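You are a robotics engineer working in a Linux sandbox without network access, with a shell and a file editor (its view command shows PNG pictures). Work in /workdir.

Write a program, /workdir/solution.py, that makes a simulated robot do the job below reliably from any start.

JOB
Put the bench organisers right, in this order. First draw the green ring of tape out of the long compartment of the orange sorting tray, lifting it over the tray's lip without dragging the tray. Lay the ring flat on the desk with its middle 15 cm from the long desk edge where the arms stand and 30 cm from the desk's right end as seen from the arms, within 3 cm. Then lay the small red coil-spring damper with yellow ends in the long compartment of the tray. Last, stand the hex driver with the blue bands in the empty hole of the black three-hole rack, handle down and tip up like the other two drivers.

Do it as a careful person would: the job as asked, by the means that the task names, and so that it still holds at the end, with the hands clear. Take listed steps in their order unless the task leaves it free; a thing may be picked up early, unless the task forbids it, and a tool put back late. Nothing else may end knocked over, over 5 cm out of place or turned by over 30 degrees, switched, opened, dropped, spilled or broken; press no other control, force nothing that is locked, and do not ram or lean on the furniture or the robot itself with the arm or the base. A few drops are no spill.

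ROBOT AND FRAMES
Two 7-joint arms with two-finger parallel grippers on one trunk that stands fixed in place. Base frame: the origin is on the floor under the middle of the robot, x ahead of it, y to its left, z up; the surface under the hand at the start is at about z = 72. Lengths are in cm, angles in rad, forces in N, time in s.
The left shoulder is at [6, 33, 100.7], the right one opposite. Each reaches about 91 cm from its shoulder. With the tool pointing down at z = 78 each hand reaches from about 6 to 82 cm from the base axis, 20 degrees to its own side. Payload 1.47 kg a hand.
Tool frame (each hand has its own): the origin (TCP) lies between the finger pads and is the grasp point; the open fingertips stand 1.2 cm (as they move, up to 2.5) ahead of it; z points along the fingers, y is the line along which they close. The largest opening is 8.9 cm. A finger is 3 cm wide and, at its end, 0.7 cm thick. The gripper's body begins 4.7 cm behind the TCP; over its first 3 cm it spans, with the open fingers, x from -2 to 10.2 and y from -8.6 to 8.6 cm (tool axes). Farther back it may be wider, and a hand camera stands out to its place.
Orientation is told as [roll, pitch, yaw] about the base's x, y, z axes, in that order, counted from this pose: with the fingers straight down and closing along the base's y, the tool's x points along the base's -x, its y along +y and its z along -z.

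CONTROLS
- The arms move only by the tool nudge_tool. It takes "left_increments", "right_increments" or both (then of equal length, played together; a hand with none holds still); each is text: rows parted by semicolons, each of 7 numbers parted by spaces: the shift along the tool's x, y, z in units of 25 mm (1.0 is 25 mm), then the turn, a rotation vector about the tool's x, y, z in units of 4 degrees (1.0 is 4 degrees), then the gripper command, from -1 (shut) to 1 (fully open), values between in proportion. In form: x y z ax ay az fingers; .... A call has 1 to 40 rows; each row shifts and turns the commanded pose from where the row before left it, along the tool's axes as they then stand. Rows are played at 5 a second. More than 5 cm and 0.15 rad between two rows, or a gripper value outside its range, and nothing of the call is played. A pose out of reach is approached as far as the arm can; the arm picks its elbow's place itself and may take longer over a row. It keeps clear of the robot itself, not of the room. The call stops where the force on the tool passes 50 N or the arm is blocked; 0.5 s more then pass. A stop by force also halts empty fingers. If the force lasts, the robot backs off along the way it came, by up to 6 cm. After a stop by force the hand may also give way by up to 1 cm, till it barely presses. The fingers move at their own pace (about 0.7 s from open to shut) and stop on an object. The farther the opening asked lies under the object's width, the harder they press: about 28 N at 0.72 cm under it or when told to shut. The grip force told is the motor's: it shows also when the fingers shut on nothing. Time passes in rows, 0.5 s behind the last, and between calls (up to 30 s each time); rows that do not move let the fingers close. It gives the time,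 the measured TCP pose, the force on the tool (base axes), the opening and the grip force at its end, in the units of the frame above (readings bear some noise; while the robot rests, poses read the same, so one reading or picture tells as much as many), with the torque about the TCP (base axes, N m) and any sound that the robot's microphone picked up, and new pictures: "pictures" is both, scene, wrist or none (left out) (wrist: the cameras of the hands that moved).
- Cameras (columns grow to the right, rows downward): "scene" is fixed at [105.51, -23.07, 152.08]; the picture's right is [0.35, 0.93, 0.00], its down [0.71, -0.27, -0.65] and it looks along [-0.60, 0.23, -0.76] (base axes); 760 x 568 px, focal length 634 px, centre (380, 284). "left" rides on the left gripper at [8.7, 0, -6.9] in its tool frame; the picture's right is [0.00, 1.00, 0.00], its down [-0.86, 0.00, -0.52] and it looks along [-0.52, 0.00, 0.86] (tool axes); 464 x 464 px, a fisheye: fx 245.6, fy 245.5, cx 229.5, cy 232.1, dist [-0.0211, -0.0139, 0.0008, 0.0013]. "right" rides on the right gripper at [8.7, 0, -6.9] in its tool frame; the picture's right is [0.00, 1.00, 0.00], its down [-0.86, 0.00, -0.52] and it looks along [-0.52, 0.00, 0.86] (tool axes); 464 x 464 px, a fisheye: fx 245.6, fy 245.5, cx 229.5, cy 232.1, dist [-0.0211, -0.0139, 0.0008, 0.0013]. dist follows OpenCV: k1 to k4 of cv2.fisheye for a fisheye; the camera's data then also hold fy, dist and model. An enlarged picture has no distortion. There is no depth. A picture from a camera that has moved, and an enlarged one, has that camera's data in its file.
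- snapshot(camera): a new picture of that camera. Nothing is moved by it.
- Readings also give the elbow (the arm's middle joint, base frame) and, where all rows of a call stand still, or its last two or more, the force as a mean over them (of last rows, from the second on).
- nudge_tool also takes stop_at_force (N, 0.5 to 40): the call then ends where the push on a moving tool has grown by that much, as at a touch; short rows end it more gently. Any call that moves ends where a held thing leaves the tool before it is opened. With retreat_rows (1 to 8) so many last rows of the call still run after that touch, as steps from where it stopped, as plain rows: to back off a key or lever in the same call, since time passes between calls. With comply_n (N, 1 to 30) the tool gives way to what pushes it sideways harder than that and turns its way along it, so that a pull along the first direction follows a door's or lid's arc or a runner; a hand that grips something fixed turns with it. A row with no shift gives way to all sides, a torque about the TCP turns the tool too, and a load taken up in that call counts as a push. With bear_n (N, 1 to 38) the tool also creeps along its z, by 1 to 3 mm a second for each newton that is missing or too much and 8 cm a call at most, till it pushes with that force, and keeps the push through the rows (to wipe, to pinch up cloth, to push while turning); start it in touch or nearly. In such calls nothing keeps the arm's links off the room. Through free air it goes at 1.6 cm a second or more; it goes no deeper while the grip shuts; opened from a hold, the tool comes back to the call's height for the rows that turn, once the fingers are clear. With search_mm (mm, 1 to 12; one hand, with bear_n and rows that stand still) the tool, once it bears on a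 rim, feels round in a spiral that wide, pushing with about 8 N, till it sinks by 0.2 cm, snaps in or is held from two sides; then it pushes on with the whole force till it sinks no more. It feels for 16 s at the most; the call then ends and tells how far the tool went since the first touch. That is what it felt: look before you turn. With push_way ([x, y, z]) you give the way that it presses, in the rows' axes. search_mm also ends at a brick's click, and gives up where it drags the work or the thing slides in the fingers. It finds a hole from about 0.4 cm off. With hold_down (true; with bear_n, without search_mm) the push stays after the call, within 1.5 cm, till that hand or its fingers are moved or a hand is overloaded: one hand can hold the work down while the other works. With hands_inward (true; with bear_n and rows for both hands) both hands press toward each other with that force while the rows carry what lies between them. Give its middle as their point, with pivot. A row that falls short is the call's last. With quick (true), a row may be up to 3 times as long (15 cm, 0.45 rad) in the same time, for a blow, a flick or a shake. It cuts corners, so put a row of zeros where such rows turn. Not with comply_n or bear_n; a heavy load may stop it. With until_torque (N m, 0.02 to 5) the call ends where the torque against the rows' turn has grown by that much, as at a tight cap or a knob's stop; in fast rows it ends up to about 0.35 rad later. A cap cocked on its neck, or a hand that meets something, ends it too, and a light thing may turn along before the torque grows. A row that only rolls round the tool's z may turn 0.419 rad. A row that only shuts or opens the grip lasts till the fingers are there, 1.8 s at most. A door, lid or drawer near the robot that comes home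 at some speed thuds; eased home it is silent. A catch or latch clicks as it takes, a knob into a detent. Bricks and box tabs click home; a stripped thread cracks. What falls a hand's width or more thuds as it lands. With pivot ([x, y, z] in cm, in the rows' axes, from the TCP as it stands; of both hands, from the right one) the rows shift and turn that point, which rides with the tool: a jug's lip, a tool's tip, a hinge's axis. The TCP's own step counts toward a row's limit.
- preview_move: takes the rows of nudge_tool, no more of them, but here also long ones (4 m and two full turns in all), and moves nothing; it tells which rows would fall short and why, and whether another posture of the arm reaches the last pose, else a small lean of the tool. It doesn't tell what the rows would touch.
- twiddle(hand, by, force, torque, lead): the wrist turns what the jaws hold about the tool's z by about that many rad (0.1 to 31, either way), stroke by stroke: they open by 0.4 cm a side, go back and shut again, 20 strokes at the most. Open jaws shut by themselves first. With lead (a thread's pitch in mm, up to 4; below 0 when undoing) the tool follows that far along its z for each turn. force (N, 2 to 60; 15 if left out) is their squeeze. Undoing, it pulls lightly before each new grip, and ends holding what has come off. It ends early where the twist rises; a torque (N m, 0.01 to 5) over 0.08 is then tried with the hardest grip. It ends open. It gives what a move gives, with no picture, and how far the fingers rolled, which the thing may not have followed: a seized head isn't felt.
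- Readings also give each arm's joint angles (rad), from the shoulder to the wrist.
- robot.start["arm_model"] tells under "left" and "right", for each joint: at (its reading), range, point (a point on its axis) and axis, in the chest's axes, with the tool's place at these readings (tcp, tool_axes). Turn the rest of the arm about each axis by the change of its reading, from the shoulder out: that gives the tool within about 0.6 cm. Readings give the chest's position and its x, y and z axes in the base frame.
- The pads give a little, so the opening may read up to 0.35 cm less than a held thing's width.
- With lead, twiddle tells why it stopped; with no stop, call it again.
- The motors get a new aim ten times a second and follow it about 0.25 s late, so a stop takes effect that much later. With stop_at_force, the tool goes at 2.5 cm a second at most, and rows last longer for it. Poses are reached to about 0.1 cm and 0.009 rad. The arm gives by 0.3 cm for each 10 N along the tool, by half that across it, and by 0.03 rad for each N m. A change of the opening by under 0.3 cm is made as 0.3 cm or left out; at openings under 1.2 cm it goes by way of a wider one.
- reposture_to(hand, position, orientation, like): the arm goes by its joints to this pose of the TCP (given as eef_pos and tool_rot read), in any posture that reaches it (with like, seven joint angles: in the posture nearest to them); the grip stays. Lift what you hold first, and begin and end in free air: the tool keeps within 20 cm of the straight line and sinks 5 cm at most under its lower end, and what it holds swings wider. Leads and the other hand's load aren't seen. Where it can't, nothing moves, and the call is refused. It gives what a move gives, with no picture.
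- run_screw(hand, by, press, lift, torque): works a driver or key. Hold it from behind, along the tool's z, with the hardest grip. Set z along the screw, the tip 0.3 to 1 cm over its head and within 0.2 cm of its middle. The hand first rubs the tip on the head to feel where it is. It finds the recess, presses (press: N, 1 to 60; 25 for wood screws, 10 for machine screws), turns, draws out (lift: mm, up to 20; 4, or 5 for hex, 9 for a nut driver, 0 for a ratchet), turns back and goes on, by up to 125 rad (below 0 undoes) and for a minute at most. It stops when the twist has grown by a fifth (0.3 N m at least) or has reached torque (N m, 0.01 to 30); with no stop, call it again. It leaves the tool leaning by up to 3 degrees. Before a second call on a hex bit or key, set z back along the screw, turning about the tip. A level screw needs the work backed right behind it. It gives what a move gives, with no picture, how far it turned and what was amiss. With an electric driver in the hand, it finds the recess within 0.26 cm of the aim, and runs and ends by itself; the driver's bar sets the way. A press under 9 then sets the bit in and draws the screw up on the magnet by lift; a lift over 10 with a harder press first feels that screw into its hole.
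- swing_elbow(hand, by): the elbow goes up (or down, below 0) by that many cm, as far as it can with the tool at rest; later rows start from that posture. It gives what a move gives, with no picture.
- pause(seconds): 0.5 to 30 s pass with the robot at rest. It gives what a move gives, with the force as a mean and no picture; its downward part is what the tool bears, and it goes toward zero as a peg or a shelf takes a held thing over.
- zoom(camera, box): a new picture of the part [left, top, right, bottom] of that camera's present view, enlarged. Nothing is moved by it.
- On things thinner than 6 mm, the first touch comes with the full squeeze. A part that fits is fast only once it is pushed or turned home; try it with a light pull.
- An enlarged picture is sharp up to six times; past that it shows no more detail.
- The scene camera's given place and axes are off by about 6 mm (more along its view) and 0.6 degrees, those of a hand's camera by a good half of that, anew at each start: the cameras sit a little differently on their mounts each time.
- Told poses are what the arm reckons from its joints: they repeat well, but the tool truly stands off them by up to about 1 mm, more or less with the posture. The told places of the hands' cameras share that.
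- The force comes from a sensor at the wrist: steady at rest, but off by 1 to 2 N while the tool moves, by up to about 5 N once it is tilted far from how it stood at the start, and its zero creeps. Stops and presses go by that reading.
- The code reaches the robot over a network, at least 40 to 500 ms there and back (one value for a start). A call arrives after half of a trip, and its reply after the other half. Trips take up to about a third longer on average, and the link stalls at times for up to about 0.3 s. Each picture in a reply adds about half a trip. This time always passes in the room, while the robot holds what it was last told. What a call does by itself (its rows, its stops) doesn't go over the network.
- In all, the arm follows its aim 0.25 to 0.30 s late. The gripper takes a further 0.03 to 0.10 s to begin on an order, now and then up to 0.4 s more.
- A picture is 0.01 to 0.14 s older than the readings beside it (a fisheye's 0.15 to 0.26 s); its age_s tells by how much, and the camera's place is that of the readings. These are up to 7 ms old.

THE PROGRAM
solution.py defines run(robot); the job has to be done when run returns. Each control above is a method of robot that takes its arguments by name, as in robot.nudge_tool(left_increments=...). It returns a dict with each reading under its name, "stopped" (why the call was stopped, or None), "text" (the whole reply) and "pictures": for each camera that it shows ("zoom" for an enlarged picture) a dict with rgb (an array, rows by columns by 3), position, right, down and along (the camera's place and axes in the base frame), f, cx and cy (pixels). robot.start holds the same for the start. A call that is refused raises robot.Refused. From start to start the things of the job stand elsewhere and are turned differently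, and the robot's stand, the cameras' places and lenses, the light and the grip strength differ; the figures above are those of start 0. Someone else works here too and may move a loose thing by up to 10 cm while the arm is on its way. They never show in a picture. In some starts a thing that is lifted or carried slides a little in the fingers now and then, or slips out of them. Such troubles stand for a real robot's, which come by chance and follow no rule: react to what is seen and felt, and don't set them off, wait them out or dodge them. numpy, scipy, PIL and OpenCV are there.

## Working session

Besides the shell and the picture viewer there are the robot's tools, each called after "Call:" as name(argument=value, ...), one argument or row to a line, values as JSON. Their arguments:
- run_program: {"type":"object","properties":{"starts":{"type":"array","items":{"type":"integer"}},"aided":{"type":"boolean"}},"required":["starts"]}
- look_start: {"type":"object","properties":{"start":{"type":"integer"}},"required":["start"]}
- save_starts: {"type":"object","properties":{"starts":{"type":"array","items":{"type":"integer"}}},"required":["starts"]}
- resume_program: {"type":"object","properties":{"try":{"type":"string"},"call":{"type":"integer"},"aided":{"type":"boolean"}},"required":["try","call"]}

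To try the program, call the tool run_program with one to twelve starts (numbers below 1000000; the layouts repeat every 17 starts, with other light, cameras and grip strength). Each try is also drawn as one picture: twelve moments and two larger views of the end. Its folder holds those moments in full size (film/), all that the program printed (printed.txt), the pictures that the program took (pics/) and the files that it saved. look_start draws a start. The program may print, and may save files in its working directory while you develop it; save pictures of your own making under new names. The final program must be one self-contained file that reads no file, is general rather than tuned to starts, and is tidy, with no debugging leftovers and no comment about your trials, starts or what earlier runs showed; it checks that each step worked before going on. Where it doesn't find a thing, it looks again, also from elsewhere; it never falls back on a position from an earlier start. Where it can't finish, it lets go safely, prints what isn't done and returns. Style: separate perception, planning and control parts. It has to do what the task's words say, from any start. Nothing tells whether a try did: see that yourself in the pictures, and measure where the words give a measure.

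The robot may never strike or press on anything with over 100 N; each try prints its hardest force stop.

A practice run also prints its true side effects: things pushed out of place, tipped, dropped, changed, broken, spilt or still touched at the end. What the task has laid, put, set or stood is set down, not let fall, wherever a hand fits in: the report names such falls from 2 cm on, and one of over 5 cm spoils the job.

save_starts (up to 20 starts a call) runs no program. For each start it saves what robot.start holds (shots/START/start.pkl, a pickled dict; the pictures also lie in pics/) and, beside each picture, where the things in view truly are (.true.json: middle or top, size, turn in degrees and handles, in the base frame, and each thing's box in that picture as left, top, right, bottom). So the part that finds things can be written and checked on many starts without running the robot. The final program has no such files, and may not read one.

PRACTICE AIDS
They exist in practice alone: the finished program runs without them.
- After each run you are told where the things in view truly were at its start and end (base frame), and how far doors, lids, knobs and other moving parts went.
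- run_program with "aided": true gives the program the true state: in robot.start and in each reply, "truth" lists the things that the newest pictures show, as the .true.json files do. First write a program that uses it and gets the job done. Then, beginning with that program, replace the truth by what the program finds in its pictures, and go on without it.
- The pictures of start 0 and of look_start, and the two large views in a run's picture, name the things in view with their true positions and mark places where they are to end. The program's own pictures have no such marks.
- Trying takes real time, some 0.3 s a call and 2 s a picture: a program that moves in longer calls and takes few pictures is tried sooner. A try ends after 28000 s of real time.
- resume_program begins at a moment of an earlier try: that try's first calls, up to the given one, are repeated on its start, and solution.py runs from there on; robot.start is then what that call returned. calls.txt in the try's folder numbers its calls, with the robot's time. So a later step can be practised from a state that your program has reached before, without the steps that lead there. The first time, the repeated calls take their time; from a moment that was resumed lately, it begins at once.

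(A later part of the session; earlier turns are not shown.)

```bash
cd /workdir/dev; cat s1c_desk.py s2_planning.py
```

```text
# ======================================================================================
# Perception: the desk's edges, and the driver's seat in the fingers
# ======================================================================================

@dataclass(frozen=True, eq=False)
class Desk:
    corner: np.ndarray      # where the edge at the robot meets the right end
    yaw: float              # from that edge across the desk

    def point(self, from_edge, from_end):
        return self.corner + from_edge * heading(self.yaw) + from_end * heading(self.yaw + np.pi / 2)


def floor_borders(view, step=0.4):
    """Points at desk height where grey gives way to the brown floor, each with its slope toward the floor."""
    area = lattice(np.arange(8.0, 120.0, step), np.arange(-110.0, 110.0, step), DESK_Z)
    floor = cv2.GaussianBlur(ramp(view.sample("orange", area), 0.1, 0.45), (0, 0), 1.0)
    slope = np.stack(np.gradient(floor), axis=-1) * step
    lit = cv2.erode((view.sample("dark", area) < 3.0).astype(np.uint8), np.ones((3, 3))) > 0
    pixels = view.camera.project(area)
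    in_view = np.all((pixels > 3) & (pixels + 4 < view.camera.size), axis=-1)
    border = lit & in_view & (np.linalg.norm(slope, axis=-1) > 0.04 * step)
    return area[border][:, :2], slope[border]


def longest_edge(points, slopes, outward, least):
    """Offset and seen length of the best straight border that faces outward, at an offset over the least."""
    normal = heading(outward)[:2]
    weight, offset = slopes @ normal, points @ normal
    facing = weight > 0.9 * np.linalg.norm(slopes, axis=1)
    counts, bins = np.histogram(offset[facing], np.arange(least, least + 110.0, 0.2), weights=weight[facing])
    lengths = np.convolve(counts, np.hanning(13), "same")
    return bins[np.argmax(lengths)] + 0.1, lengths.max()


def find_desk(views, on_desk):
    """The desk that holds a point, from its long edge on the robot's side and its right end; None if unclear."""
    points, slopes = (np.concatenate(part) for part in zip(*map(floor_borders, views)))
    best, best_length = None, 0.0
    for yaw in np.radians(np.arange(-70.0, 70.0, 0.5)):
        back, right = heading(yaw + np.pi), heading(yaw - np.pi / 2)
        edge, edge_length = longest_edge(points, slopes, yaw + np.pi, on_desk @ back + 4.0)
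        end, end_length = longest_edge(points, slopes, yaw - np.pi / 2, on_desk @ right + 4.0)
        if edge < 0 and min(edge_length, end_length) > 15.0 and 2 * edge_length + end_length > best_length:
            best, best_length = Desk(at_height(edge * back + end * right, DESK_Z), yaw), 2 * edge_length + end_length
    return best


def driver_profile(views, seats):
    """The colours along the held driver, as read at each seat and scaled for correlation.

    A seat is the x and z of the driver's middle and the angle of its axis, in the tool's frame.
    The views, one of the shaft and one of the handle, are in that frame too.
    """
    x, z, angle = np.reshape(seats, (-1, 3)).T[..., None]

    def stretch(view, layer, middle, half, across, radius):
        along, side, _ = lattice(middle + np.arange(-half, half, 0.05), across).reshape(-1, 3).T
        out = np.sqrt(np.clip(radius ** 2 - side ** 2, 0.0, None))
        points = np.stack([x + along * np.cos(angle) + out * np.sin(angle), side + 0 * x,
                           z + along * np.sin(angle) - out * np.cos(angle)], axis=-1)
        return view.sample(layer, points).reshape(len(x), -1, len(across))

    shaft = [stretch(views[0], "orange", middle, half, np.linspace(-0.6, 0.6, 17), 0.0)
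             for middle, half in ((DRIVER_LENGTH / 2, 0.7), (DRIVER_SHAFT, 1.0))]
    bands = [stretch(views[1], "blue", middle, half, np.linspace(-0.4, 0.4, 9), DRIVER_RADIUS)
             for middle, half in ((DRIVER_TOP_BAND - 0.3, 1.4), (DRIVER_END_BANDS, 1.5))]
    parts = [part.max(axis=2) - np.median(part, axis=2) for part in shaft] + [part.mean(axis=2) for part in bands]
    parts = [part - part.mean(axis=1, keepdims=True) for part in parts]
    return np.hstack([part / (np.linalg.norm(part, axis=1, keepdims=True) + 1e-3) for part in parts]) / 2


def follow_seat(profile, views, seat):
    """The seat near this one at which the views show the driver's known profile, and how well (1 at best)."""
    def score(seats):
        return driver_profile(views, seats) @ profile - 0.02 * (seats[:, 1] - seat[1]) ** 2

    starts = seat + np.array([[x, z, turn] for x in np.arange(-2.1, 2.2, 0.3) for z in (-0.3, 0.0, 0.3)
                              for turn in np.arange(-0.3, 0.31, 0.03)])
    climbs = [climb(score, start, np.array([0.1, 0.1, 0.012]), 7) for start in starts[np.argsort(-score(starts))[:4]]]
    return max(climbs, key=lambda result: result[1])


# ======================================================================================
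# Planning: arm postures
# ======================================================================================

TRAVEL_Z = 97.0          # height of the TCP for moves across the desk
CLUTTER_Z = 91.0         # nothing on the desk is taller
MAST = np.outer(np.arange(72.0, 150.0, 6.0), UP)[None]     # the pole between the shoulders
HAND_POINTS = np.array([[0, 0, -2], [0, 5.5, -6], [0, -5.5, -6], [8, 0, -8], [-3.5, 0, -10], [0, 0, -16], [0, 0, -24]])
BEAM = 120               # postures kept at each step of a search


def _turns(axes, angles):
    """Rotation matrices about unit axes (n, 3) by angles (n,)."""
    return Rotation.from_rotvec(axes * angles[:, None]).as_matrix()


def _beads(start, end, count):
    return start[:, None] + (end - start)[:, None] * np.linspace(0, 1, count)[None, :, None]


def _gap(a, b):
    """Least distance between two sets of points, for each posture."""
    return np.linalg.norm(a[:, :, None] - b[:, None], axis=-1).min(axis=(1, 2))


class Kinematics:
    """One arm's model. Every method works on many postures (n, 7) at once."""

    def __init__(self, model, chest_position, chest_axes):
        chest = np.array(chest_axes, float).T
        self.zero = np.array(model["at"], float)
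        self.low, self.high = np.array(model["range"], float).T
        self.points = np.array(model["point"]) @ chest.T + chest_position
        self.axes = np.array(model["axis"]) @ chest.T
        self.axes /= np.linalg.norm(self.axes, axis=1, keepdims=True)
        self.tcp = chest @ model["tcp"] + chest_position
        self.tool = chest @ np.array(model["tool_axes"], float).T
        self.shoulder = self.points[0]
        self.base = (self.shoulder - np.outer([-6, 0, 6, 12, 18, 24], UP))[None]      # what never moves
        self.shunned = []       # postures in which the arm got stuck

    def forward(self, q):
        """The TCP, the tool's axes, and each joint's point and axis."""
        turn, shift = np.tile(np.eye(3), (len(q), 1, 1)), np.zeros((len(q), 3))
        points, axes = [], []
        for k in range(7):
            points.append(turn @ self.points[k] + shift)
            axes.append(turn @ self.axes[k])
            joint = _turns(axes[k], q[:, k] - self.zero[k])
            turn = joint @ turn
            shift = np.einsum("nij,nj->ni", joint, shift - points[k]) + points[k]
        return turn @ self.tcp + shift, turn @ self.tool, np.stack(points, 1), np.stack(axes, 1)

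    @staticmethod
    def _jacobian(tcp, points, axes):
        return np.concatenate([np.cross(axes, tcp[:, None] - points) / 100, axes], 2).transpose(0, 2, 1)

    def close_in(self, q, pose, rounds):
        """Least joint motion toward the pose, which is how the arm follows its rows."""
        goal_axes = pose.axes
        for _ in range(rounds):
            tcp, tool, points, axes = self.forward(q)
            error = np.c_[(pose.pos - tcp) / 100,
                          Rotation.from_matrix(goal_axes @ tool.transpose(0, 2, 1)).as_rotvec()]
            jac = self._jacobian(tcp, points, axes)
            gram = jac @ jac.transpose(0, 2, 1) + 1e-5 * np.eye(6)
            step = np.einsum("nij,ni->nj", jac, np.linalg.solve(gram, error[..., None])[..., 0])
            q = q + step / np.maximum(1.0, np.abs(step).max(axis=1, keepdims=True) / 0.5)
        return q, np.linalg.norm(error, axis=1)

    def postures(self, pose, count=400):
        """A spread of postures that put the tool at the pose."""
        seeds = np.random.default_rng(0).uniform(self.low, self.high, (count, 7))
        q, error = self.close_in(seeds, pose, 25)
        q = wrap(q)
        return q[(error < 1e-3) & np.all((q > self.low) & (q < self.high), axis=1)]

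    def _body(self, tcp, tool, points, axes):
        """Points on the shoulder with its column and the upper arm, on the forearm, and on the wrist and hand."""
        column = points[:, :1] - np.outer([6, 12, 18, 24], UP)
        shoulder = _beads(points[:, 0] - 4 * axes[:, 1], points[:, 0] + 7 * axes[:, 1], 2)
        inner = np.concatenate([column, shoulder, _beads(points[:, 0], points[:, 2], 6)], 1)
        hand = tcp[:, None] + np.einsum("nij,kj->nki", tool, HAND_POINTS)
        wrist = _beads(points[:, 4], points[:, 4] - 6 * axes[:, 5], 2)
        return inner, _beads(points[:, 3], points[:, 4], 6), np.concatenate([wrist, hand], 1)

    def outline(self, joints):
        return np.concatenate(self._body(*self.forward(joints[None])), 1)

    def strain(self, q, other):
        """How awkward each posture is: 0 is easy, and from 1 on it is not to be used."""
        tcp, tool, points, axes = self.forward(q)
        inner, forearm, outer = self._body(tcp, tool, points, axes)
        moving = np.concatenate([forearm, outer], 1)
        room = np.minimum(q - self.low, self.high - q)
        ease = np.linalg.svd(self._jacobian(tcp, points, axes), compute_uv=False)[:, -1]
        margins = [(np.delete(room, 3, axis=1).min(axis=1), 0.1, 0.7),      # value, least, easy
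                   (room[:, 3], 0.1, 0.35),
                   (ease, 0.025, 0.08),
                   (points[:, 3, 2] - DESK_Z, 24.0, 36.0),
                   (points[:, 4, 2] - DESK_Z, 8.0, 14.0),
                   (_gap(outer, inner), 13.5, 19.0),
                   (_gap(moving, MAST), 11.0, 16.0),
                   (_gap(moving, other), 16.0, 24.0)]
        return np.max([np.clip((easy - value) / (easy - least), 0, None) for value, least, easy in margins], axis=0)

    def risk(self, q):
        """How many of the shunned postures each posture lies near."""
        return sum(np.abs(q - bad).max(axis=1) < 1.0 for bad in self.shunned)

    def elbow_swung(self, q, pose, amount):
        """The postures after the joints have moved by this much with the tool at rest."""
        tcp, _, points, axes = self.forward(q)
        idle = np.linalg.svd(self._jacobian(tcp, points, axes))[2][:, -1]
        return self.close_in(q + amount * idle, pose, 3)

    def swing_cost(self, start, ends, other):
        """What straight moves of the joints cost: infinite unless they keep high and clear of the robot."""
        count = 16
        tcp, *links = self.forward(_beads(np.tile(start, (len(ends), 1)), ends, count).reshape(-1, 7))
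        inner, forearm, outer = self._body(tcp, *links)
        moving = np.concatenate([forearm, outer], 1)
        margins = np.array([moving[..., 2].min(axis=1) - CLUTTER_Z - 6.0, _gap(outer, inner) - 13.0,
                            _gap(moving, other) - 16.0, _gap(moving, MAST) - 12.0])
        least = np.minimum(margins[:, :1] - 0.5, 0.0)       # an arm that starts too near may still leave
        clear = np.all(margins > least, axis=0).reshape(-1, count).all(axis=1)
        way = np.linalg.norm(np.diff(tcp.reshape(-1, count, 3), axis=1), axis=2)
        detour = way.sum(axis=1) - np.linalg.norm(tcp[count - 1] - tcp[0])
        return np.where(clear, 0.05 * np.linalg.norm(ends - start, axis=1) + 0.005 * detour, np.inf)


@dataclass(eq=False)
class Plan:
    """Steps of (pose, posture): with a posture the arm goes by its joints, without one by rows."""
    steps: list
    cost: float

    def up_to(self, goal):
        return self.steps[:1 + next(k for k, (pose, _) in enumerate(self.steps) if pose is goal)]


def plan_route(model, joints, other, start, legs, swing_first):
    """Beam search for easy postures along a route; None if there are none.

    Each leg is (pose, free). On a free leg the arm may swing its elbow; on the others it only follows rows.
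    With swing_first the arm first goes to the start by its joints, else it is there already.
    """
    q, cost, trail = joints[None], np.zeros(1), []
    if swing_first:
        q = model.postures(start)
        if not len(q):
            return None
        strain = model.strain(q, other)
        cost = np.where(strain < 1, model.swing_cost(joints, q, other) + strain ** 3 + model.risk(q), np.inf)
        q, cost = q[cost < np.inf], cost[cost < np.inf]
        if not len(q):
            return None
        trail.append((start, q, np.zeros(len(q), int), np.ones(len(q), bool)))
    allowed = max(1.0, model.strain(q, other).min() + 0.05)
    for goal, free in legs:
        for pose in start.steps_to(goal, 5.0, 0.25):
            moved, error = model.close_in(q, pose, 4)
            options = [(moved, error)]
            if free:
                options += [model.elbow_swung(moved, pose, amount) for amount in (-0.35, 0.35)]
            parent = np.tile(np.arange(len(q)), len(options))
            by_joints = np.arange(len(parent)) >= len(q)
            moved, error = (np.concatenate(part) for part in zip(*options))
            strain = model.strain(moved, other)
            whirl = np.abs(moved - q[parent]).max(axis=1)
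            total = cost[parent] + 0.3 * strain ** 3 + 0.1 * whirl ** 2 + 0.04 * by_joints + model.risk(moved)
            order = np.argsort(total)
            order = order[((strain < allowed) & (error < 2e-3) & (whirl < 0.8))[order]]
            if not len(order):
                return None
            unlike = np.unique(np.round(moved[order] / 0.2), axis=0, return_index=True)[1]
            keep = order[np.sort(unlike)[:BEAM]]
            q, cost = moved[keep], total[keep]
            trail.append((pose, q, parent[keep], by_joints[keep]))
        start = goal
    steps, k = [], int(np.argmin(cost))
    for pose, postures, parent, by_joints in reversed(trail):
        steps.append((pose, postures[k] if by_joints[k] else None))
        k = parent[k]
    return Plan(steps[::-1], float(cost.min()))


def high_above(model, pose):
    """The pose at travel height, shifted where that would be too near the shoulder or too far from it."""
    way = pose.pos - model.shoulder
    reach = float(np.clip(np.hypot(way[0], way[1]), 33.0, 62.0))
    return replace(pose, pos=at_height(model.shoulder + reach * heading(bearing(way)), TRAVEL_Z))


# ======================================================================================
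# Planning: grips and routes
# ======================================================================================

CARRY_Z = 78.2           # of the TCP: what hangs in the fingers clears the tray's lip
CLEAR_Z = 84.0           # of the TCP: the hand is clear of what it worked on, and sees round it
DRIVER_GRIP_AT = -1.2    # from the driver's middle toward its tip
BACK_OUT = 5.5           # from the driver, once it stands


@dataclass(frozen=True)
class Grip:
    """Openings of the fingers for a thing: to come down over it, to squeeze it, as it is held, to let it go."""
    approach: float
    squeeze: float
    width: float
    release: float


GRIPS = {TAPE: Grip(8.0, 5.0, 2 * TAPE_RADIUS, 8.0),
         DAMPER: Grip(3.6, 0.0, 2 * DAMPER_RADIUS, 2.4),
         DRIVER: Grip(3.8, 0.0, 2 * DRIVER_RADIUS, 2.3)}


class Route:
    """A way to grasp a thing and take it somewhere."""

    def __init__(self, grasp, onward, penalty=0.0):
        self.grasp, self.penalty = grasp, penalty
        self.hover, self.last = grasp.at(CLEAR_Z), onward[-1][0]
        self.legs = [(self.hover, True), (grasp, False), (grasp.at(CARRY_Z), False), *onward]


def re_aimed(pose, before, after):
    """The pose, carried along with a thing from one place to another."""
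    turn = after.yaw - before.yaw
    return replace(pose, pos=after.pos + Rotation.from_rotvec(turn * UP).apply(pose.pos - before.pos),
                   yaw=pose.yaw + turn)


def laying_legs(grasp, end):
    """Half of the way without turning, to get into the open; then on, down, and up again."""
    halfway = grasp.moved((end.pos - grasp.pos) / 2)
    return [(halfway.at(CARRY_Z), True), (end.at(CARRY_Z), True), (end, False), (end.at(CLEAR_Z), False)]


def laying_route(grasp, thing, place, penalty=0.0):
    return Route(grasp, laying_legs(grasp, re_aimed(grasp, thing, place)), penalty)


def bay_of(tray):
    """The middle of the floor of the tray's long compartment."""
    return at_height(tray.pos + BAY_OFFSET * heading(tray.yaw), DESK_Z + TRAY_FLOOR)


def in_bay(point, tray):
    way = point - bay_of(tray)
    return abs(way @ heading(tray.yaw)) < BAY_WIDTH / 2 and abs(way @ heading(tray.yaw + np.pi / 2)) < BAY_LENGTH / 2


def tape_place(tape, goal):
    return replace(tape, pos=at_height(goal, TAPE.z - TRAY_FLOOR))


def tape_routes(tape, tray, goal):
    """The fingers close along the compartment, or else along the tray's nearest side, where they have room."""
    away = bearing(tape.pos - tray.pos)
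    yaw = tray.yaw if in_bay(tape.pos, tray) else away + wrap(tray.yaw - away, np.pi / 2)
    pos = tape.pos + (finger_reach(GRIPS[TAPE].width) - TAPE_HEIGHT + 0.55) * UP
    return [laying_route(Pose(pos, yaw + flip), tape, tape_place(tape, goal)) for flip in (0.0, np.pi)]


def pinch(pose, grip):
    """The pose at a rod's axis, drawn back along its fingers until their tips just clear what the rod lies on."""
    x, y, z = pose.axes[2]
    lowest = FINGER_HALF_WIDTH * abs(x) + (grip.approach / 2 + 0.4) * abs(y) - finger_reach(grip.width) * z
    return pose.moved(pose.axes[:, 2] * (lowest + 0.1 - grip.width / 2) / z)


def rod_grasps(point, yaw, grip, shoulder):
    """(grasp, penalty) at a point of a lying rod, with the hand upright or leaning.

    A lean along the rod keeps a fair grip. One across it, away from the shoulder, leaves less of the rod in the pads.
    """
    outward = bearing(point - shoulder)
    return [(pinch(Pose(point, way, pitch, -np.copysign(across, np.sin(outward - way))), grip), penalty)
            for along, across, penalty in ((0.0, 0.0, 0.0), (0.25, 0.0, 0.6), (0.35, 0.08, 1.3), (0.4, 0.17, 2.4))
            for way in (yaw, yaw + np.pi) for pitch in sorted({along, -along})]


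def damper_place(damper, tray):
    """Along the middle of the compartment, whichever way round is nearer."""
    return replace(damper, pos=bay_of(tray) + DAMPER_RADIUS * UP,
                   yaw=damper.yaw + wrap(tray.yaw + np.pi / 2 - damper.yaw, np.pi))


def damper_routes(damper, tray, shoulder):
    return [laying_route(grasp, damper, damper_place(damper, tray), penalty)
            for grasp, penalty in rod_grasps(damper.pos, damper.yaw, GRIPS[DAMPER], shoulder)]


def crowding(grasp, hole):
    """A penalty for a hand that comes near the row of tall things in which the rack stands."""
    row = hole.pos + np.outer(np.arange(-12.0, 8.0), heading(hole.yaw))
    hand = grasp.pos + HAND_POINTS @ grasp.axes.T
    return max(0.0, 6.5 - _gap(hand[None, :, :2], row[None, :, :2])[0])


def handy_place(driver, first_seen, shoulder):
    """The free spot where the driver was first seen, shifted along its own line if that is close to the shoulder."""
    outward = np.sign((first_seen.pos - shoulder) @ heading(first_seen.yaw)) * heading(first_seen.yaw)
    shift = np.clip(31.0 - flat_distance(first_seen.pos, shoulder), 0.0, 5.0) * outward
    return replace(driver, pos=first_seen.pos + shift, yaw=driver.yaw + wrap(first_seen.yaw - driver.yaw))


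def relaying_routes(driver, place, hole, shoulder):
    """Ways to take the driver by its handle and lay it elsewhere."""
    handle = driver.pos - 3.0 * heading(driver.yaw)
    return [laying_route(grasp, driver, place, penalty + crowding(grasp, hole))
            for grasp, penalty in rod_grasps(handle, driver.yaw, GRIPS[DRIVER], shoulder)]


def driver_seat(grasp, driver):
    """Where a driver that lies on the desk sits in the fingers."""
    middle = grasp.axes.T @ (driver.pos - grasp.pos)
    return np.array([middle[0], middle[2], grasp.pitch])


def driver_end(seat, hole, yaw):
    """The pose that holds the driver upright on the hole's floor."""
    upright = Pose(at_height(hole.pos, DESK_Z + RACK_FLOOR + DRIVER_LENGTH / 2), yaw, np.pi / 2 + seat[2])
    return upright.moved(-upright.axes @ [seat[0], 0.0, seat[1]])


def standing_legs(end):
    """To a pose in front of the rack, over the hole, down into it, and back out."""
    over = end.moved((RACK_HEIGHT + 1.2) * UP)
    return [(over.moved(5.5 * heading(end.yaw)), True), (over, True), (end, False),
            (end.moved(-BACK_OUT * end.axes[:, 2]), False)]


def standing_routes(driver, hole, shoulder):
    """The hand leans toward the tip as it grasps, so that it stays clear of the desk once the driver is upright.

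    It comes to the rack from the side that faces the shoulder, squarely or a little askew, turning either way round.
    """
    grasp = pinch(Pose(driver.pos + DRIVER_GRIP_AT * heading(driver.yaw), driver.yaw + np.pi, -0.26), GRIPS[DRIVER])
    facing = bearing(shoulder - hole.pos)
    facing += wrap(hole.yaw + np.pi / 2 - facing, np.pi)
    routes = []
    for skew in (0.0, 0.25, -0.25):
        turn = wrap(facing + skew - grasp.yaw)
        for yaw in (grasp.yaw + turn, grasp.yaw + turn - np.copysign(2 * np.pi, turn)):
            end = driver_end(driver_seat(grasp, driver), hole, yaw)
            routes.append(Route(grasp, standing_legs(end), 0.6 * abs(skew) + crowding(grasp, hole)))
    return routes
```

```bash
cd /workdir/dev; cat s3_control.py
```

```text
# ======================================================================================
# Control
# ======================================================================================

class Setback(Exception):
    """A step did not go as planned; it may be tried again."""


class Station:
    """The robot, its newest readings and its two arms."""

    def __init__(self, robot):
        self.robot = robot
        self.readings = dict(robot.start)
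        self.arms = {side: Arm(self, side) for side in ("left", "right")}

    def call(self, control, **arguments):
        try:
            reply = getattr(self.robot, control)(**arguments)
        except self.robot.Refused as refusal:
            raise Setback(f"{control} was refused: {refusal}") from refusal
        self.readings.update(reply)
        return reply

    def arm_near(self, point):
        return min(self.arms.values(), key=lambda arm: flat_distance(arm.model.shoulder, point))

    def rank(self, routes_for):
        """(cost, arm, route) of the routes that an arm could follow with the other out of its way, cheapest first."""
        for arm in self.arms.values():
            arm.rise()
        options = [(arm, route) for arm in self.arms.values() for route in routes_for(arm.model.shoulder)]
        ranked = []
        for arm, route in sorted(options, key=lambda option: option[1].penalty):
            if ranked and route.penalty > ranked[0][0]:
                break
            plan = plan_route(arm.model, arm.joints, arm.other.model.base, high_above(arm.model, route.grasp),
                              route.legs, True)
            if plan:
                ranked = sorted([*ranked, (plan.cost + route.penalty, arm, route)], key=lambda entry: entry[0])
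        return ranked


class Arm:
    def __init__(self, station, side):
        start = station.robot.start
        self.station, self.side = station, side
        self.model = Kinematics(start["arm_model"][side], np.array(start["chest position"]), start["chest axes"])
        self.aimed_yaw = 0.0
        self.aimed_opening = FULL_OPENING
        camera = Camera.of(start["pictures"][side])
        self.mount = replace(camera, position=(camera.position - self.pose.pos) @ self.axes,
                             axes=self.axes.T @ camera.axes)

    # ---- readings

    def _read(self, name):
        return np.array(self.station.readings[f"{self.side}_{name}"], float)

    @property
    def other(self):
        return self.station.arms["left" if self.side == "right" else "right"]

    @property
    def joints(self):
        return self._read("joint angles")

    @property
    def opening(self):
        return float(self._read("width"))

    @property
    def axes(self):
        return Rotation.from_euler("xyz", self._read("tool_rot")).as_matrix() @ FINGERS_DOWN

    @property
    def pose(self):
        axes = self.axes
        yaw = self.aimed_yaw + wrap(bearing(axes[:, 1]) - np.pi / 2 - self.aimed_yaw)
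        return Pose(self._read("eef_pos"), yaw, np.arctan2(axes[2, 0], -axes[2, 2]), np.arcsin(axes[2, 1]))

    @property
    def camera(self):
        return replace(self.mount, position=self.pose.pos + self.axes @ self.mount.position,
                       axes=self.axes @ self.mount.axes)

    @property
    def outline(self):
        return self.model.outline(self.joints)

    def holds(self, grip):
        return self.aimed_opening <= grip.squeeze and abs(self.opening - grip.width) < 0.5

    # ---- moves

    def _send(self, rows, **options):
        """Play rows of (shift, turn) in the tool's axes; returns why the arm was stopped, or None."""
        fingers = 2 * self.aimed_opening / FULL_OPENING - 1
        text = ";".join(" ".join(f"{value:.5f}" for value in (*(shift / 2.5), *(np.degrees(turn) / 4), fingers))
                        for shift, turn in rows)
        return self.station.call("nudge_tool", **{f"{self.side}_increments": text}, **options)["stopped"]

    def _play(self, steps, **options):
        pos, axes, rows = self.pose.pos, self.axes, []
        for step in steps:
            rows.append((axes.T @ (step.pos - pos), Rotation.from_matrix(axes.T @ step.axes).as_rotvec()))
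            pos, axes = step.pos, step.axes
        for first in range(0, len(rows), 40):
            self.aimed_yaw = steps[first:first + 40][-1].yaw
            stopped = self._send(rows[first:first + 40], **options)
            if stopped:
                return stopped
        return None

    def _check_arrival(self, goal, stopped):
        off = Rotation.from_matrix(self.axes.T @ goal.axes).magnitude()
        if stopped or np.linalg.norm(self.pose.pos - goal.pos) > 0.5 or off > 0.05:
            if not stopped or "blocked" in stopped:
                self.model.shunned.append(self.joints)
            raise Setback(stopped.split(";")[0] if stopped else f"the {self.side} arm fell short of its goal")

    def move(self, *poses, pace=3.0):
        """Go along straight lines through the poses, pace cm to a row."""
        steps = steps_along(self.pose, poses, pace, min(0.13, 0.06 * pace))
        self._check_arrival(poses[-1], self._play(steps))

    def feel(self, goal, force=3.5, pace=0.2):
        """Go slowly toward the goal until something is touched; tells whether it was."""
        stopped = self._play(self.pose.steps_to(goal, pace, 0.03), stop_at_force=force)
        if stopped and "force" in stopped:
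            return True
        self._check_arrival(goal, stopped)
        return False

    def swing(self, goal, posture):
        """Go by the joints to a posture, in stretches short enough to keep to the planned way."""
        start = self.joints
        count = int(np.ceil(np.abs(posture - start).max() / 1.0))
        for k in range(1, count + 1):
            joints = start + (posture - start) * k / count
            tcp, tool = (part[0] for part in self.model.forward(joints[None])[:2])
            if k == count:
                tcp, tool = goal.pos, goal.axes
            angles = Rotation.from_matrix(tool @ FINGERS_DOWN).as_euler("xyz")
            try:
                stopped = self.station.call("reposture_to", hand=self.side, position=tcp.tolist(),
                                            orientation=angles.tolist(), like=joints.tolist())["stopped"]
            except Setback:
                self.model.shunned.append(posture)
                raise
            if stopped:
                break
        self.aimed_yaw = goal.yaw
        self._check_arrival(goal, stopped)

    def run(self, steps, pace=3.0):
        """Play the steps of a plan."""
        waiting = []
        for pose, posture in steps:
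            if posture is None:
                waiting.append(pose)
                continue
            if waiting:
                self.move(*waiting, pace=pace)
                waiting = []
            self.swing(pose, posture)
        if waiting:
            self.move(*waiting, pace=pace)

    def set_fingers(self, opening):
        self.aimed_opening = opening
        self._send([(np.zeros(3), np.zeros(3))])

    def shift(self, way, pace=2.0):
        """Move by a vector from wherever the tool is, without turning it; returns why it was stopped."""
        count = int(np.clip(np.ceil(np.linalg.norm(way) / pace), 1, 40))
        return self._send([(self.axes.T @ way / count, np.zeros(3))] * count)

    def plan(self, legs, start=None):
        """A plan for the legs: from where the arm is, or with a swing to the start first."""
        return plan_route(self.model, self.joints, self.other.outline, start or self.pose, legs, start is not None)

    def carry(self, legs, count=1):
        """Follow the first of the legs, in a posture that suits the rest as well."""
        plan = self.plan(legs)
        if plan is None:
            raise Setback(f"the {self.side} arm has no posture for the way ahead")
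        self.run(plan.up_to(legs[count - 1][0]), pace=2.0)

    def rise(self):
        """Go straight up from the work, then on to travel height."""
        if self.pose.pos[2] < CLEAR_Z - 0.5:
            self.shift((CLEAR_Z - self.pose.pos[2]) * UP)
        if self.pose.pos[2] < TRAVEL_Z - 0.5:
            self.shift(high_above(self.model, self.pose).pos - self.pose.pos)
        if self.pose.pos[2] < TRAVEL_Z - 3.0:
            raise Setback(f"the {self.side} arm could not rise")

    def travel(self, pose, make_way=True):
        """Go to a pose high over the desk; the other arm makes way if need be."""
        if np.linalg.norm(self.pose.pos - pose.pos) < 1.0 and np.abs(wrap(self.pose.angles - pose.angles)).max() < 0.05:
            return
        self.rise()
        plan = self.plan([], pose)
        if make_way and (plan is None or _gap(self.other.outline, pose.pos[None, None]) < 28.0):
            self.other.park()
            plan = self.plan([], pose)
        if plan is None:
            raise Setback(f"the {self.side} arm has no free way")
        self.run(plan.steps)

    def park(self):
        side = np.sign(self.model.shoulder[1])
        self.travel(Pose(self.model.shoulder + [26.0, 22.0 * side, 3.0], 0.8 * side), make_way=False)

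    # ---- its camera

    def snapshot(self):
        return View(self.station.call("snapshot", camera=self.side)["pictures"][self.side])

    def look(self, point, radius):
        """An enlarged view of a ball, or the whole view if the ball lies outside it."""
        box = self.camera.box_around(point, radius)
        return View(self.station.call("zoom", camera=self.side, box=box)["pictures"]["zoom"]) if box else self.snapshot()

    def views_of_driver(self, seat):
        """Views of the held driver's shaft and of its handle, in the tool's frame."""
        handle = np.array([seat[0], 0.0, seat[1]]) - 3.6 * np.array([np.cos(seat[2]), 0.0, np.sin(seat[2])])
        views = [self.snapshot(), self.look(self.pose.pos + self.axes @ handle, 4.5)]
        for view in views:
            view.camera = replace(view.camera, position=self.mount.position, axes=self.mount.axes)
        return views
```

```bash
cd /workdir/dev; cat s4_job.py; cat wrap.py
```

```text
# ======================================================================================
# Looking round
# ======================================================================================

WORK_AREA, WORK_REACH = np.array([50.0, 0.0, DESK_Z]), 75.0
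VANTAGE_Z = 109.0
VANTAGES = [np.array([x, side * y, VANTAGE_Z]) for x, y in ((35, 20), (55, 32), (38, 60), (58, 8)) for side in (1, -1)]


class Lookout:
    """Keeps track of the things, and moves the hands' cameras to see them."""

    def __init__(self, station):
        self.station = station
        self.sightings, self.first_seen = {}, {}
        self.fresh = set()      # the things that nothing has disturbed since they were seen

    def spot(self, arm, kind, near, reach, view=None):
        """Look for a thing from where the arm is, enlarging what is unclear; None if it is not seen."""
        self.fresh.discard(kind)
        for seen in find(view or arm.snapshot(), kind, near, reach)[:3]:
            if kind.sure / 4 < seen.score < kind.sure:
                seen = recognise(arm.look(seen.pos, kind.radius), kind, seen.pos, 3.0)
            if seen and seen.score >= kind.sure:
                return self._note(kind, seen)
        return None

    def inspect(self, arm, kind, expected):
        """A close look at a thing that is about to be grasped."""
        self.fresh.discard(kind)
        seen = find_at_any_height(arm.snapshot(), kind, expected.pos, 4.0)
        if seen and seen.score > 0.7 * kind.sure and flat_distance(seen.pos, expected.pos) < 2.5:
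            if abs(wrap(seen.yaw - expected.yaw, kind.period)) < 0.3:
                return self._note(kind, seen)
        raise Setback(f"the {kind.name} is not where it was seen")

    def _note(self, kind, seen):
        """Of the turns at which the thing looks alike, keep the one it had; the tape marks the tray's long side."""
        if kind in self.sightings:
            before = self.sightings[kind].yaw
        else:
            before = bearing(self.sightings[TAPE].pos - seen.pos) if kind is TRAY else seen.yaw
        self.sightings[kind] = replace(seen, yaw=before + wrap(seen.yaw - before, kind.period))
        self.first_seen.setdefault(kind, self.sightings[kind])
        self.fresh.add(kind)
        return self.sightings[kind]

    def _scan(self, arm, kind, view):
        if kind is not TRAY:
            return self.spot(arm, kind, WORK_AREA, WORK_REACH, view)
        clue = self.sightings.get(TRAY) or self.sightings.get(TAPE)
        return clue and self.spot(arm, kind, clue.pos, 14.0, view)

    def views(self, near=None):
        """(arm, view) from one vantage after another: first over the point, if one is given, then farther off."""
        places = VANTAGES if near is None else [near, *sorted(VANTAGES, key=lambda place: flat_distance(place, near))]
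        for place in places:
            arm = self.station.arm_near(place)
            try:
                arm.travel(high_above(arm.model, Pose(place, 0.0)).at(VANTAGE_Z) if place is near else Pose(place, 0.0))
            except Setback as setback:
                print(f"Passing over a vantage: {setback}")
                continue
            yield arm, arm.snapshot()

    def survey(self):
        """Find the desk's edges, and note the things that show on the way."""
        views = []
        for arm, view in self.views():
            views.append(view)
            for kind in (TAPE, TRAY, DAMPER, DRIVER, HOLE):
                if kind not in self.fresh:
                    self._scan(arm, kind, view)
            desk = len(views) > 1 and TAPE in self.fresh and find_desk(views, self.sightings[TAPE].pos)
            if desk:
                return desk
        raise Setback("the tape, or the edges of the desk that it lies on, were not found")

    def locate(self, kind):
        """Where a thing is: as last seen if that still holds, else by looking for it."""
        if kind not in self.fresh:
            last = self.sightings.get(kind)
            if not any(self._scan(arm, kind, view) for arm, view in self.views(last and last.pos)):
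                raise Setback(f"the {kind.name} was not found")
        return self.sightings[kind]

    def measure_hole(self):
        """The hole from straight above, twice, with the hand half a turn apart: the camera's own offset cancels."""
        hole = self.locate(HOLE)
        arm, squares = self.station.arm_near(hole.pos), []
        for flip in (0.0, np.pi):
            yaw = hole.yaw + flip
            arm.travel(Pose(at_height(hole.pos + CAMERA_IN_TOOL[0] * heading(yaw), TRAVEL_Z), yaw))
            seen = self.spot(arm, HOLE, hole.pos, 12.0)
            if seen is None or flat_distance(seen.pos, hole.pos) > 2.0 or abs(seen.yaw - hole.yaw) > 0.3:
                raise Setback("the rack's empty hole is not where it was seen")
            squares.append(fit(arm.look(seen.pos, 3.5), match_square, seen.pos, seen.yaw, 0.01))
            hole = seen
        return replace(hole, pos=np.mean([square.pos for square in squares], axis=0),
                       yaw=np.mean([square.yaw for square in squares]))


# ======================================================================================
# The job
# ======================================================================================

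ATTEMPTS = 12
TAPE_TOLERANCE = 1.7
EASY_COST = 1.5          # of a route; over this, the driver is first laid where it is handier
POKES = [(0.0, 0.0), (0.3, 0.0), (-0.3, 0.0), (0.0, 0.3), (0.0, -0.3), (0.6, 0.0), (-0.6, 0.0)]


@dataclass(frozen=True, eq=False)
class Hold:
    """A thing in the fingers, and how it lay when it was grasped."""
    arm: Arm
    kind: Kind
    route: Route
    grasp: Pose
    seen: Sighting


class Job:
    def __init__(self, robot):
        self.station = Station(robot)
        self.lookout = Lookout(self.station)
        self.tape_goal = None
        self.hold = None
        self.misses = 0                 # failed grasps in a row
        self.hole = None
        self.driver_left_by = None      # the arm that let it go in the rack

    # ---- taking and laying

    def _approach(self, ranked, opening):
        """Bring the best arm over the thing; after misses in a row, other routes get their turn."""
        first = self.misses // 2 % max(len(ranked), 1)
        for _, arm, route in ranked[first:] + ranked[:first]:
            arm.other.park()
            plan = arm.plan(route.legs, high_above(arm.model, route.grasp))
            if plan:
                arm.aimed_opening = opening
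                arm.run(plan.up_to(route.hover))
                return arm, route
        raise Setback("neither arm has a way to do it")

    def take(self, kind, ranked):
        """Grasp a thing, once two looks in a row show it at the same place."""
        planned, grip = self.lookout.sightings[kind], GRIPS[kind]
        arm, route = self._approach(ranked, grip.approach)
        self.misses += 1
        seen = self.lookout.inspect(arm, kind, planned)
        for _ in range(4):
            arm.move(re_aimed(route.grasp, planned, seen).moved(2.6 * UP), pace=2.0)
            before, seen = seen, self.lookout.inspect(arm, kind, planned)
            if flat_distance(seen.pos, before.pos) < 0.35 and abs(seen.yaw - before.yaw) < 0.08:
                break
        else:
            raise Setback(f"the {kind.name} does not lie still")
        self.lookout.fresh.discard(kind)
        grasp, raised = re_aimed(route.grasp, planned, seen), seen.pos[2] > kind.z + 0.5
        arm.move(grasp.moved(2.4 * UP), pace=1.0)
        if arm.feel(grasp.moved(-0.7 * raised * UP)) and arm.pose.pos[2] > grasp.pos[2] + 0.6:
            raise Setback("the fingers came down on something")
        arm.set_fingers(grip.squeeze)
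        self.hold = Hold(arm, kind, route, arm.pose, seen)
        self._check_hold()
        self.misses = 0

    def _check_hold(self):
        if not self.hold.arm.holds(GRIPS[self.hold.kind]):
            raise Setback(f"the {self.hold.kind.name} is not in the fingers")

    def lift(self):
        self.hold.arm.move(self.hold.grasp.at(CARRY_Z), pace=1.0)
        self._check_hold()

    def carry_to(self, place):
        self.hold.arm.carry(laying_legs(self.hold.grasp, re_aimed(self.hold.grasp, self.hold.seen, place)), 2)
        self._check_hold()

    def lay(self, place, leeway):
        """Feel down to the place and let go, unless the thing meets something more than the leeway above it."""
        arm, kind, end = self.hold.arm, self.hold.kind, re_aimed(self.hold.grasp, self.hold.seen, place)
        arm.move(end.at(CARRY_Z), pace=1.0)
        if not arm.feel(end.moved(-1.2 * UP)) or arm.pose.pos[2] > end.pos[2] + leeway:
            raise Setback(f"the {kind.name} did not come to rest at the expected height")
        self.let_go()
        arm.move(arm.pose.at(CLEAR_Z), pace=1.5)
        self.lookout.spot(arm, kind, place.pos, 14.0)

    def let_go(self):
        self.hold.arm.set_fingers(GRIPS[self.hold.kind].release)
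        self.hold = None

    def put_back(self):
        """Bring the held thing down where it was taken or, failing that, under the hand."""
        arm, grasp = self.hold.arm, self.hold.grasp
        upright = max(0.0, np.sin(arm.pose.pitch - grasp.pitch))
        try:
            arm.shift(max(0.0, CARRY_Z + upright * DRIVER_LENGTH / 2 - arm.pose.pos[2]) * UP)
            if upright > 0.9:
                arm.shift(BACK_OUT * heading(arm.pose.yaw))
            arm.carry(laying_legs(grasp, grasp))
        except Setback as setback:
            print(f"Setting it down on the spot: {setback}")
        if arm.holds(GRIPS[self.hold.kind]):
            arm.feel(arm.pose.at(grasp.pos[2] - 1.2))

    def recover(self):
        """After a setback: empty the fingers without a fall, and get both hands up."""
        try:
            if self.hold and self.hold.arm.holds(GRIPS[self.hold.kind]):
                self.put_back()
        except Setback as setback:
            print(f"While setting it down: {setback}")
        try:
            if self.hold:
                self.let_go()
            for arm in self.station.arms.values():
                arm.rise()
                arm.set_fingers(FULL_OPENING)
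        except Setback as setback:
            print(f"While raising the hands: {setback}")

    # ---- the tape

    def tape_is_laid(self):
        if self.tape_goal is None:
            self.tape_goal = self.lookout.survey().point(TAPE_FROM_EDGE, TAPE_FROM_END)
        return flat_distance(self.lookout.locate(TAPE).pos, self.tape_goal) < TAPE_TOLERANCE

    def lay_tape(self):
        tray, tape = self.lookout.locate(TRAY), self.lookout.locate(TAPE)
        self.lookout.fresh.discard(TRAY)
        self.take(TAPE, self.station.rank(lambda shoulder: tape_routes(tape, tray, self.tape_goal)))
        place = tape_place(self.hold.seen, self.tape_goal)
        self.lift()
        self.carry_to(place)
        self.lay(place, 2.0)

    # ---- the damper

    def damper_is_laid(self):
        tray, damper = self.lookout.locate(TRAY), self.lookout.locate(DAMPER)
        return all(in_bay(damper.pos + end * heading(damper.yaw), tray) for end in (DAMPER_END, -DAMPER_END))

    def lay_damper(self):
        tray, damper = self.lookout.locate(TRAY), self.lookout.locate(DAMPER)
        self.lookout.fresh.discard(TRAY)
        self.take(DAMPER, self.station.rank(lambda shoulder: damper_routes(damper, tray, shoulder)))
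        arm = self.hold.arm
        self.lift()
        self.carry_to(damper_place(self.hold.seen, tray))
        tray = self.lookout.spot(arm, TRAY, tray.pos, 14.0)
        if tray is None:
            raise Setback("the tray is not where it was seen")
        self.lay(damper_place(self.hold.seen, tray), 1.3)

    # ---- the driver

    def driver_is_stood(self):
        if self.driver_left_by is None:
            return False

        def shows_it(arm):
            view = arm.look(self.hole.pos + 7.0 * UP, 9.0)
            DEBUG("stood", fit(view, match_stood_driver, self.hole.pos, self.hole.yaw, 0.0).score)
            return fit(view, match_stood_driver, self.hole.pos, self.hole.yaw, 0.0).score > 0.3

        return shows_it(self.driver_left_by) or any(shows_it(arm) for arm, _ in self.lookout.views(self.hole.pos))

    def stand_driver(self):
        self.driver_left_by = None
        if self.hole is None or HOLE not in self.lookout.fresh:
            self.hole = self.lookout.measure_hole()
        driver, ranked = self._ways_to_stand()
        place = handy_place(driver, self.lookout.first_seen[DRIVER], self.station.arm_near(self.hole.pos).model.shoulder)
        at_place = flat_distance(driver.pos, place.pos) < 1.5 and abs(driver.yaw - place.yaw) < 0.2
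        if not at_place and (not ranked or ranked[0][0] > EASY_COST):
            self.take(DRIVER, self.station.rank(lambda shoulder: relaying_routes(driver, place, self.hole, shoulder)))
            self.relay_driver(place)
            driver, ranked = self._ways_to_stand()
        self.take(DRIVER, ranked)
        if self.hold.seen.pos[2] > DRIVER.z + 0.5:
            self.relay_driver(place)
        else:
            self.insert_driver()

    def _ways_to_stand(self):
        driver = self.lookout.locate(DRIVER)
        return driver, self.station.rank(lambda shoulder: standing_routes(driver, self.hole, shoulder))

    def relay_driver(self, place):
        """Lay the driver flat on the desk, where it can be grasped exactly and with ease."""
        self.lift()
        self.carry_to(place)
        self.lay(place, 2.0)

    def insert_driver(self):
        """Turn the held driver upright and feel it into the hole, watching how it sits in the fingers."""
        arm, hole, yaw = self.hold.arm, self.hole, self.hold.route.last.yaw
        seat = driver_seat(self.hold.grasp, self.hold.seen)
        profile = driver_profile(arm.views_of_driver(seat), seat)[0]

        def end_pose():
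            self._check_hold()
            now, likeness = follow_seat(profile, arm.views_of_driver(seat), seat)
            DEBUG("seat", seat, now, likeness)
            if likeness < 0.7 or now[2] > -0.1:
                raise Setback("the driver has shifted too far in the fingers")
            return driver_end(now, hole, yaw)

        self.lift()
        arm.carry(standing_legs(driver_end(seat, hole, yaw)))
        self.lookout.fresh.discard(HOLE)
        rack = fit(arm.snapshot(), match_neighbours, hole.pos, hole.yaw, 0.0)
        DEBUG("rack check", rack.score, rack.pos - hole.pos)
        if rack.score < 0.25:
            raise Setback("the rack is not where it was seen")
        arm.carry(standing_legs(end_pose())[1:])
        for ahead, aside in POKES:
            end = end_pose().moved(ahead * heading(yaw) + aside * heading(yaw + np.pi / 2))
            over = end.moved((RACK_HEIGHT + 0.6) * UP)
            arm.move(over, pace=1.0)
            arm.feel(end.moved(-1.2 * UP), pace=0.3)
            DEBUG("poke", ahead, aside, arm.pose.pos - end.pos)
            if arm.pose.pos[2] < end.pos[2] + 1.4:
                break
            arm.move(over, pace=1.0)
        else:
            raise Setback("the driver does not go into the hole")
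        self._check_hold()
        self.let_go()
        self.driver_left_by = arm
        arm.shift(-BACK_OUT * arm.axes[:, 2], pace=1.0)

    # ---- all of it

    def achieve(self, is_done, do):
        """Work at a step until a look shows that it is done; tells whether it is."""
        for attempt in range(ATTEMPTS + 1):
            try:
                if is_done():
                    return True
                if attempt < ATTEMPTS:
                    do()
            except Setback as setback:
                print(f"Setback: {setback}")
                self.recover()
        return False

    def work(self):
        """Do the steps in their order, then look over the first two again; returns those that are not done."""
        steps = [("lay the tape ring on the desk", self.tape_is_laid, self.lay_tape),
                 ("lay the damper in the tray", self.damper_is_laid, self.lay_damper),
                 ("stand the driver in the rack", self.driver_is_stood, self.stand_driver)]
        for k, (_, is_done, do) in enumerate(steps):
            if not self.achieve(is_done, do):
                return [name for name, _, _ in steps[k:]]
        self.lookout.fresh.clear()
        return [name for name, is_done, do in steps[:2] if not self.achieve(is_done, do)]

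    def withdraw(self):
        self.recover()
        for arm in self.station.arms.values():
            try:
                arm.park()
            except Setback as setback:
                print(f"The {arm.side} hand stays raised where it is: {setback}")


def run(robot):
    job = Job(robot)
    try:
        undone = job.work()
    finally:
        job.withdraw()
    print("Not done: " + "; ".join(undone) if undone else "All three steps are done.")


# ---------------- development logging ----------------
import pickle,builtins,sys,time
LOG=open('log.txt','w'); np.set_printoptions(precision=2,suppress=True,linewidth=200)
def DEBUG(*a): builtins.print('  ',*[round(float(x),3) if isinstance(x,float) else x for x in a],file=LOG,flush=True)
def print(*a): builtins.print(*[str(x)[:110] for x in a]); DEBUG('!!',*a)
T={}; SH=[]; REL={}; ST=[]
def tc(n): t=T[n]; return np.array(t.get('centre',t.get('top')),float)
TN={TAPE:'insulating tape',DAMPER:'spare damper',DRIVER:'blue banded hex driver',HOLE:'left rack hole',TRAY:'comp'}
def stack():
    f=sys._getframe(2); o=[]
    while f and f.f_code.co_name!='work':
        if f.f_code.co_name[0] not in '_<' and f.f_code.co_name not in('achieve','call','dspot','run','drk','dmh','dsv','dinspect'): o.append(f.f_code.co_name)
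        f=f.f_back
    return '/'.join(o[::-1][:5])
_call=Station.call
def call(st,control,**a):
    r=_call(st,control,**a); tag=stack()
    h=a.get('hand') or ('left' if 'left_increments' in a else 'right' if 'right_increments' in a else None)
    if h: builtins.print(control[:3],h[0],np.round(r[h+'_eef_pos'],1),np.round(r[h+'_joint angles'],1),r[h+'_width'],r['t'],tag,(r['stopped'] or '')[:150],file=LOG,flush=True)
    note(st,r,tag)
    return r
Station.call=call
def note(st,r,tag):
    for t in r.get('truth',[]):
        n=t['name']
        if n=='sorting tray' and 'top' in t: n='comp'
        o=T.get(n); T[n]=t
        c=lambda t:np.array(t.get('centre',t.get('top')))
        if not o or 'moves' in t or n in ('wheel nut','ball bearing','rod end'): continue
        held=[a for a in st.arms.values() if np.linalg.norm(a.pose.pos-c(t))<5 and a.aimed_opening<a.opening-0.5]
        if held and any(k in n for k in ['tape','damper','blue']):
            a=held[0]; rel=a.axes.T@(c(t)-a.pose.pos)
            if n not in REL or np.abs(REL[n]-rel).max()>0.2: DEBUG('*held',n,rel,t.get('yaw'),t.get('tilt'),a.opening,r.get('t')); REL[n]=rel
        elif np.abs(c(o)-c(t)).max()>0.25: DEBUG('*moved',n,c(o),o.get('yaw'),'->',c(t),t.get('yaw'),t.get('tilt'),tag,r.get('t'))
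    for c,p in r.get('pictures',{}).items():
        SH.append(dict(cam=c,pic=p,truth=dict(T),tag=tag,tools={h:(a.pose.pos,a.axes,a.opening) for h,a in st.arms.items()}))
_spot=Lookout.spot
def dspot(self,arm,kind,near,reach,view=None):
    s=_spot(self,arm,kind,near,reach,view)
    e=s and TN[kind] in T and ((bay_of(s) if kind is TRAY else s.pos)-tc(TN[kind]))[:2]
    DEBUG('spot',len(SH)-1,kind.name,*((s.score,s.pos[:2],round(np.degrees(s.yaw),1),'err',e) if s else ('NONE',))); return s
Lookout.spot=dspot
_in=Lookout.inspect
def dinspect(self,arm,kind,e):
    s=_in(self,arm,kind,e); DEBUG('insp',len(SH)-1,kind.name,s.score,s.pos,round(np.degrees(s.yaw),1),'err',TN[kind] in T and (s.pos-tc(TN[kind]))[:2]); return s
Lookout.inspect=dinspect
_mh=Lookout.measure_hole
def dmh(self):
    h=_mh(self); DEBUG('hole',h.pos,np.degrees(h.yaw),'err',TN[HOLE] in T and (h.pos-tc(TN[HOLE]))[:2]); return h
Lookout.measure_hole=dmh
_sv=Lookout.survey
def dsv(self):
    d=_sv(self); g=d.point(15,30)
    if 'desk front' in T:
        y=np.radians(T['desk front']['yaw'])+np.pi/2; DEBUG('goal',g,'err',g-(tc('desk front')+heading(y)-48*heading(y+np.pi/2)))
    else: DEBUG('goal',g)
    return d
Lookout.survey=dsv
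_rk=Station.rank
def drk(self,f):
    t=time.process_time(); r=_rk(self,f); DEBUG('rank',[(round(c,2),a.side[0],q.penalty) for c,a,q in r],time.process_time()-t); return r
Station.rank=drk
_run=run
def run(robot):
    try:
        note(Station(robot),robot.start,'start'); _run(robot)
    finally: pickle.dump(SH,open('shots.pkl','wb'))
```

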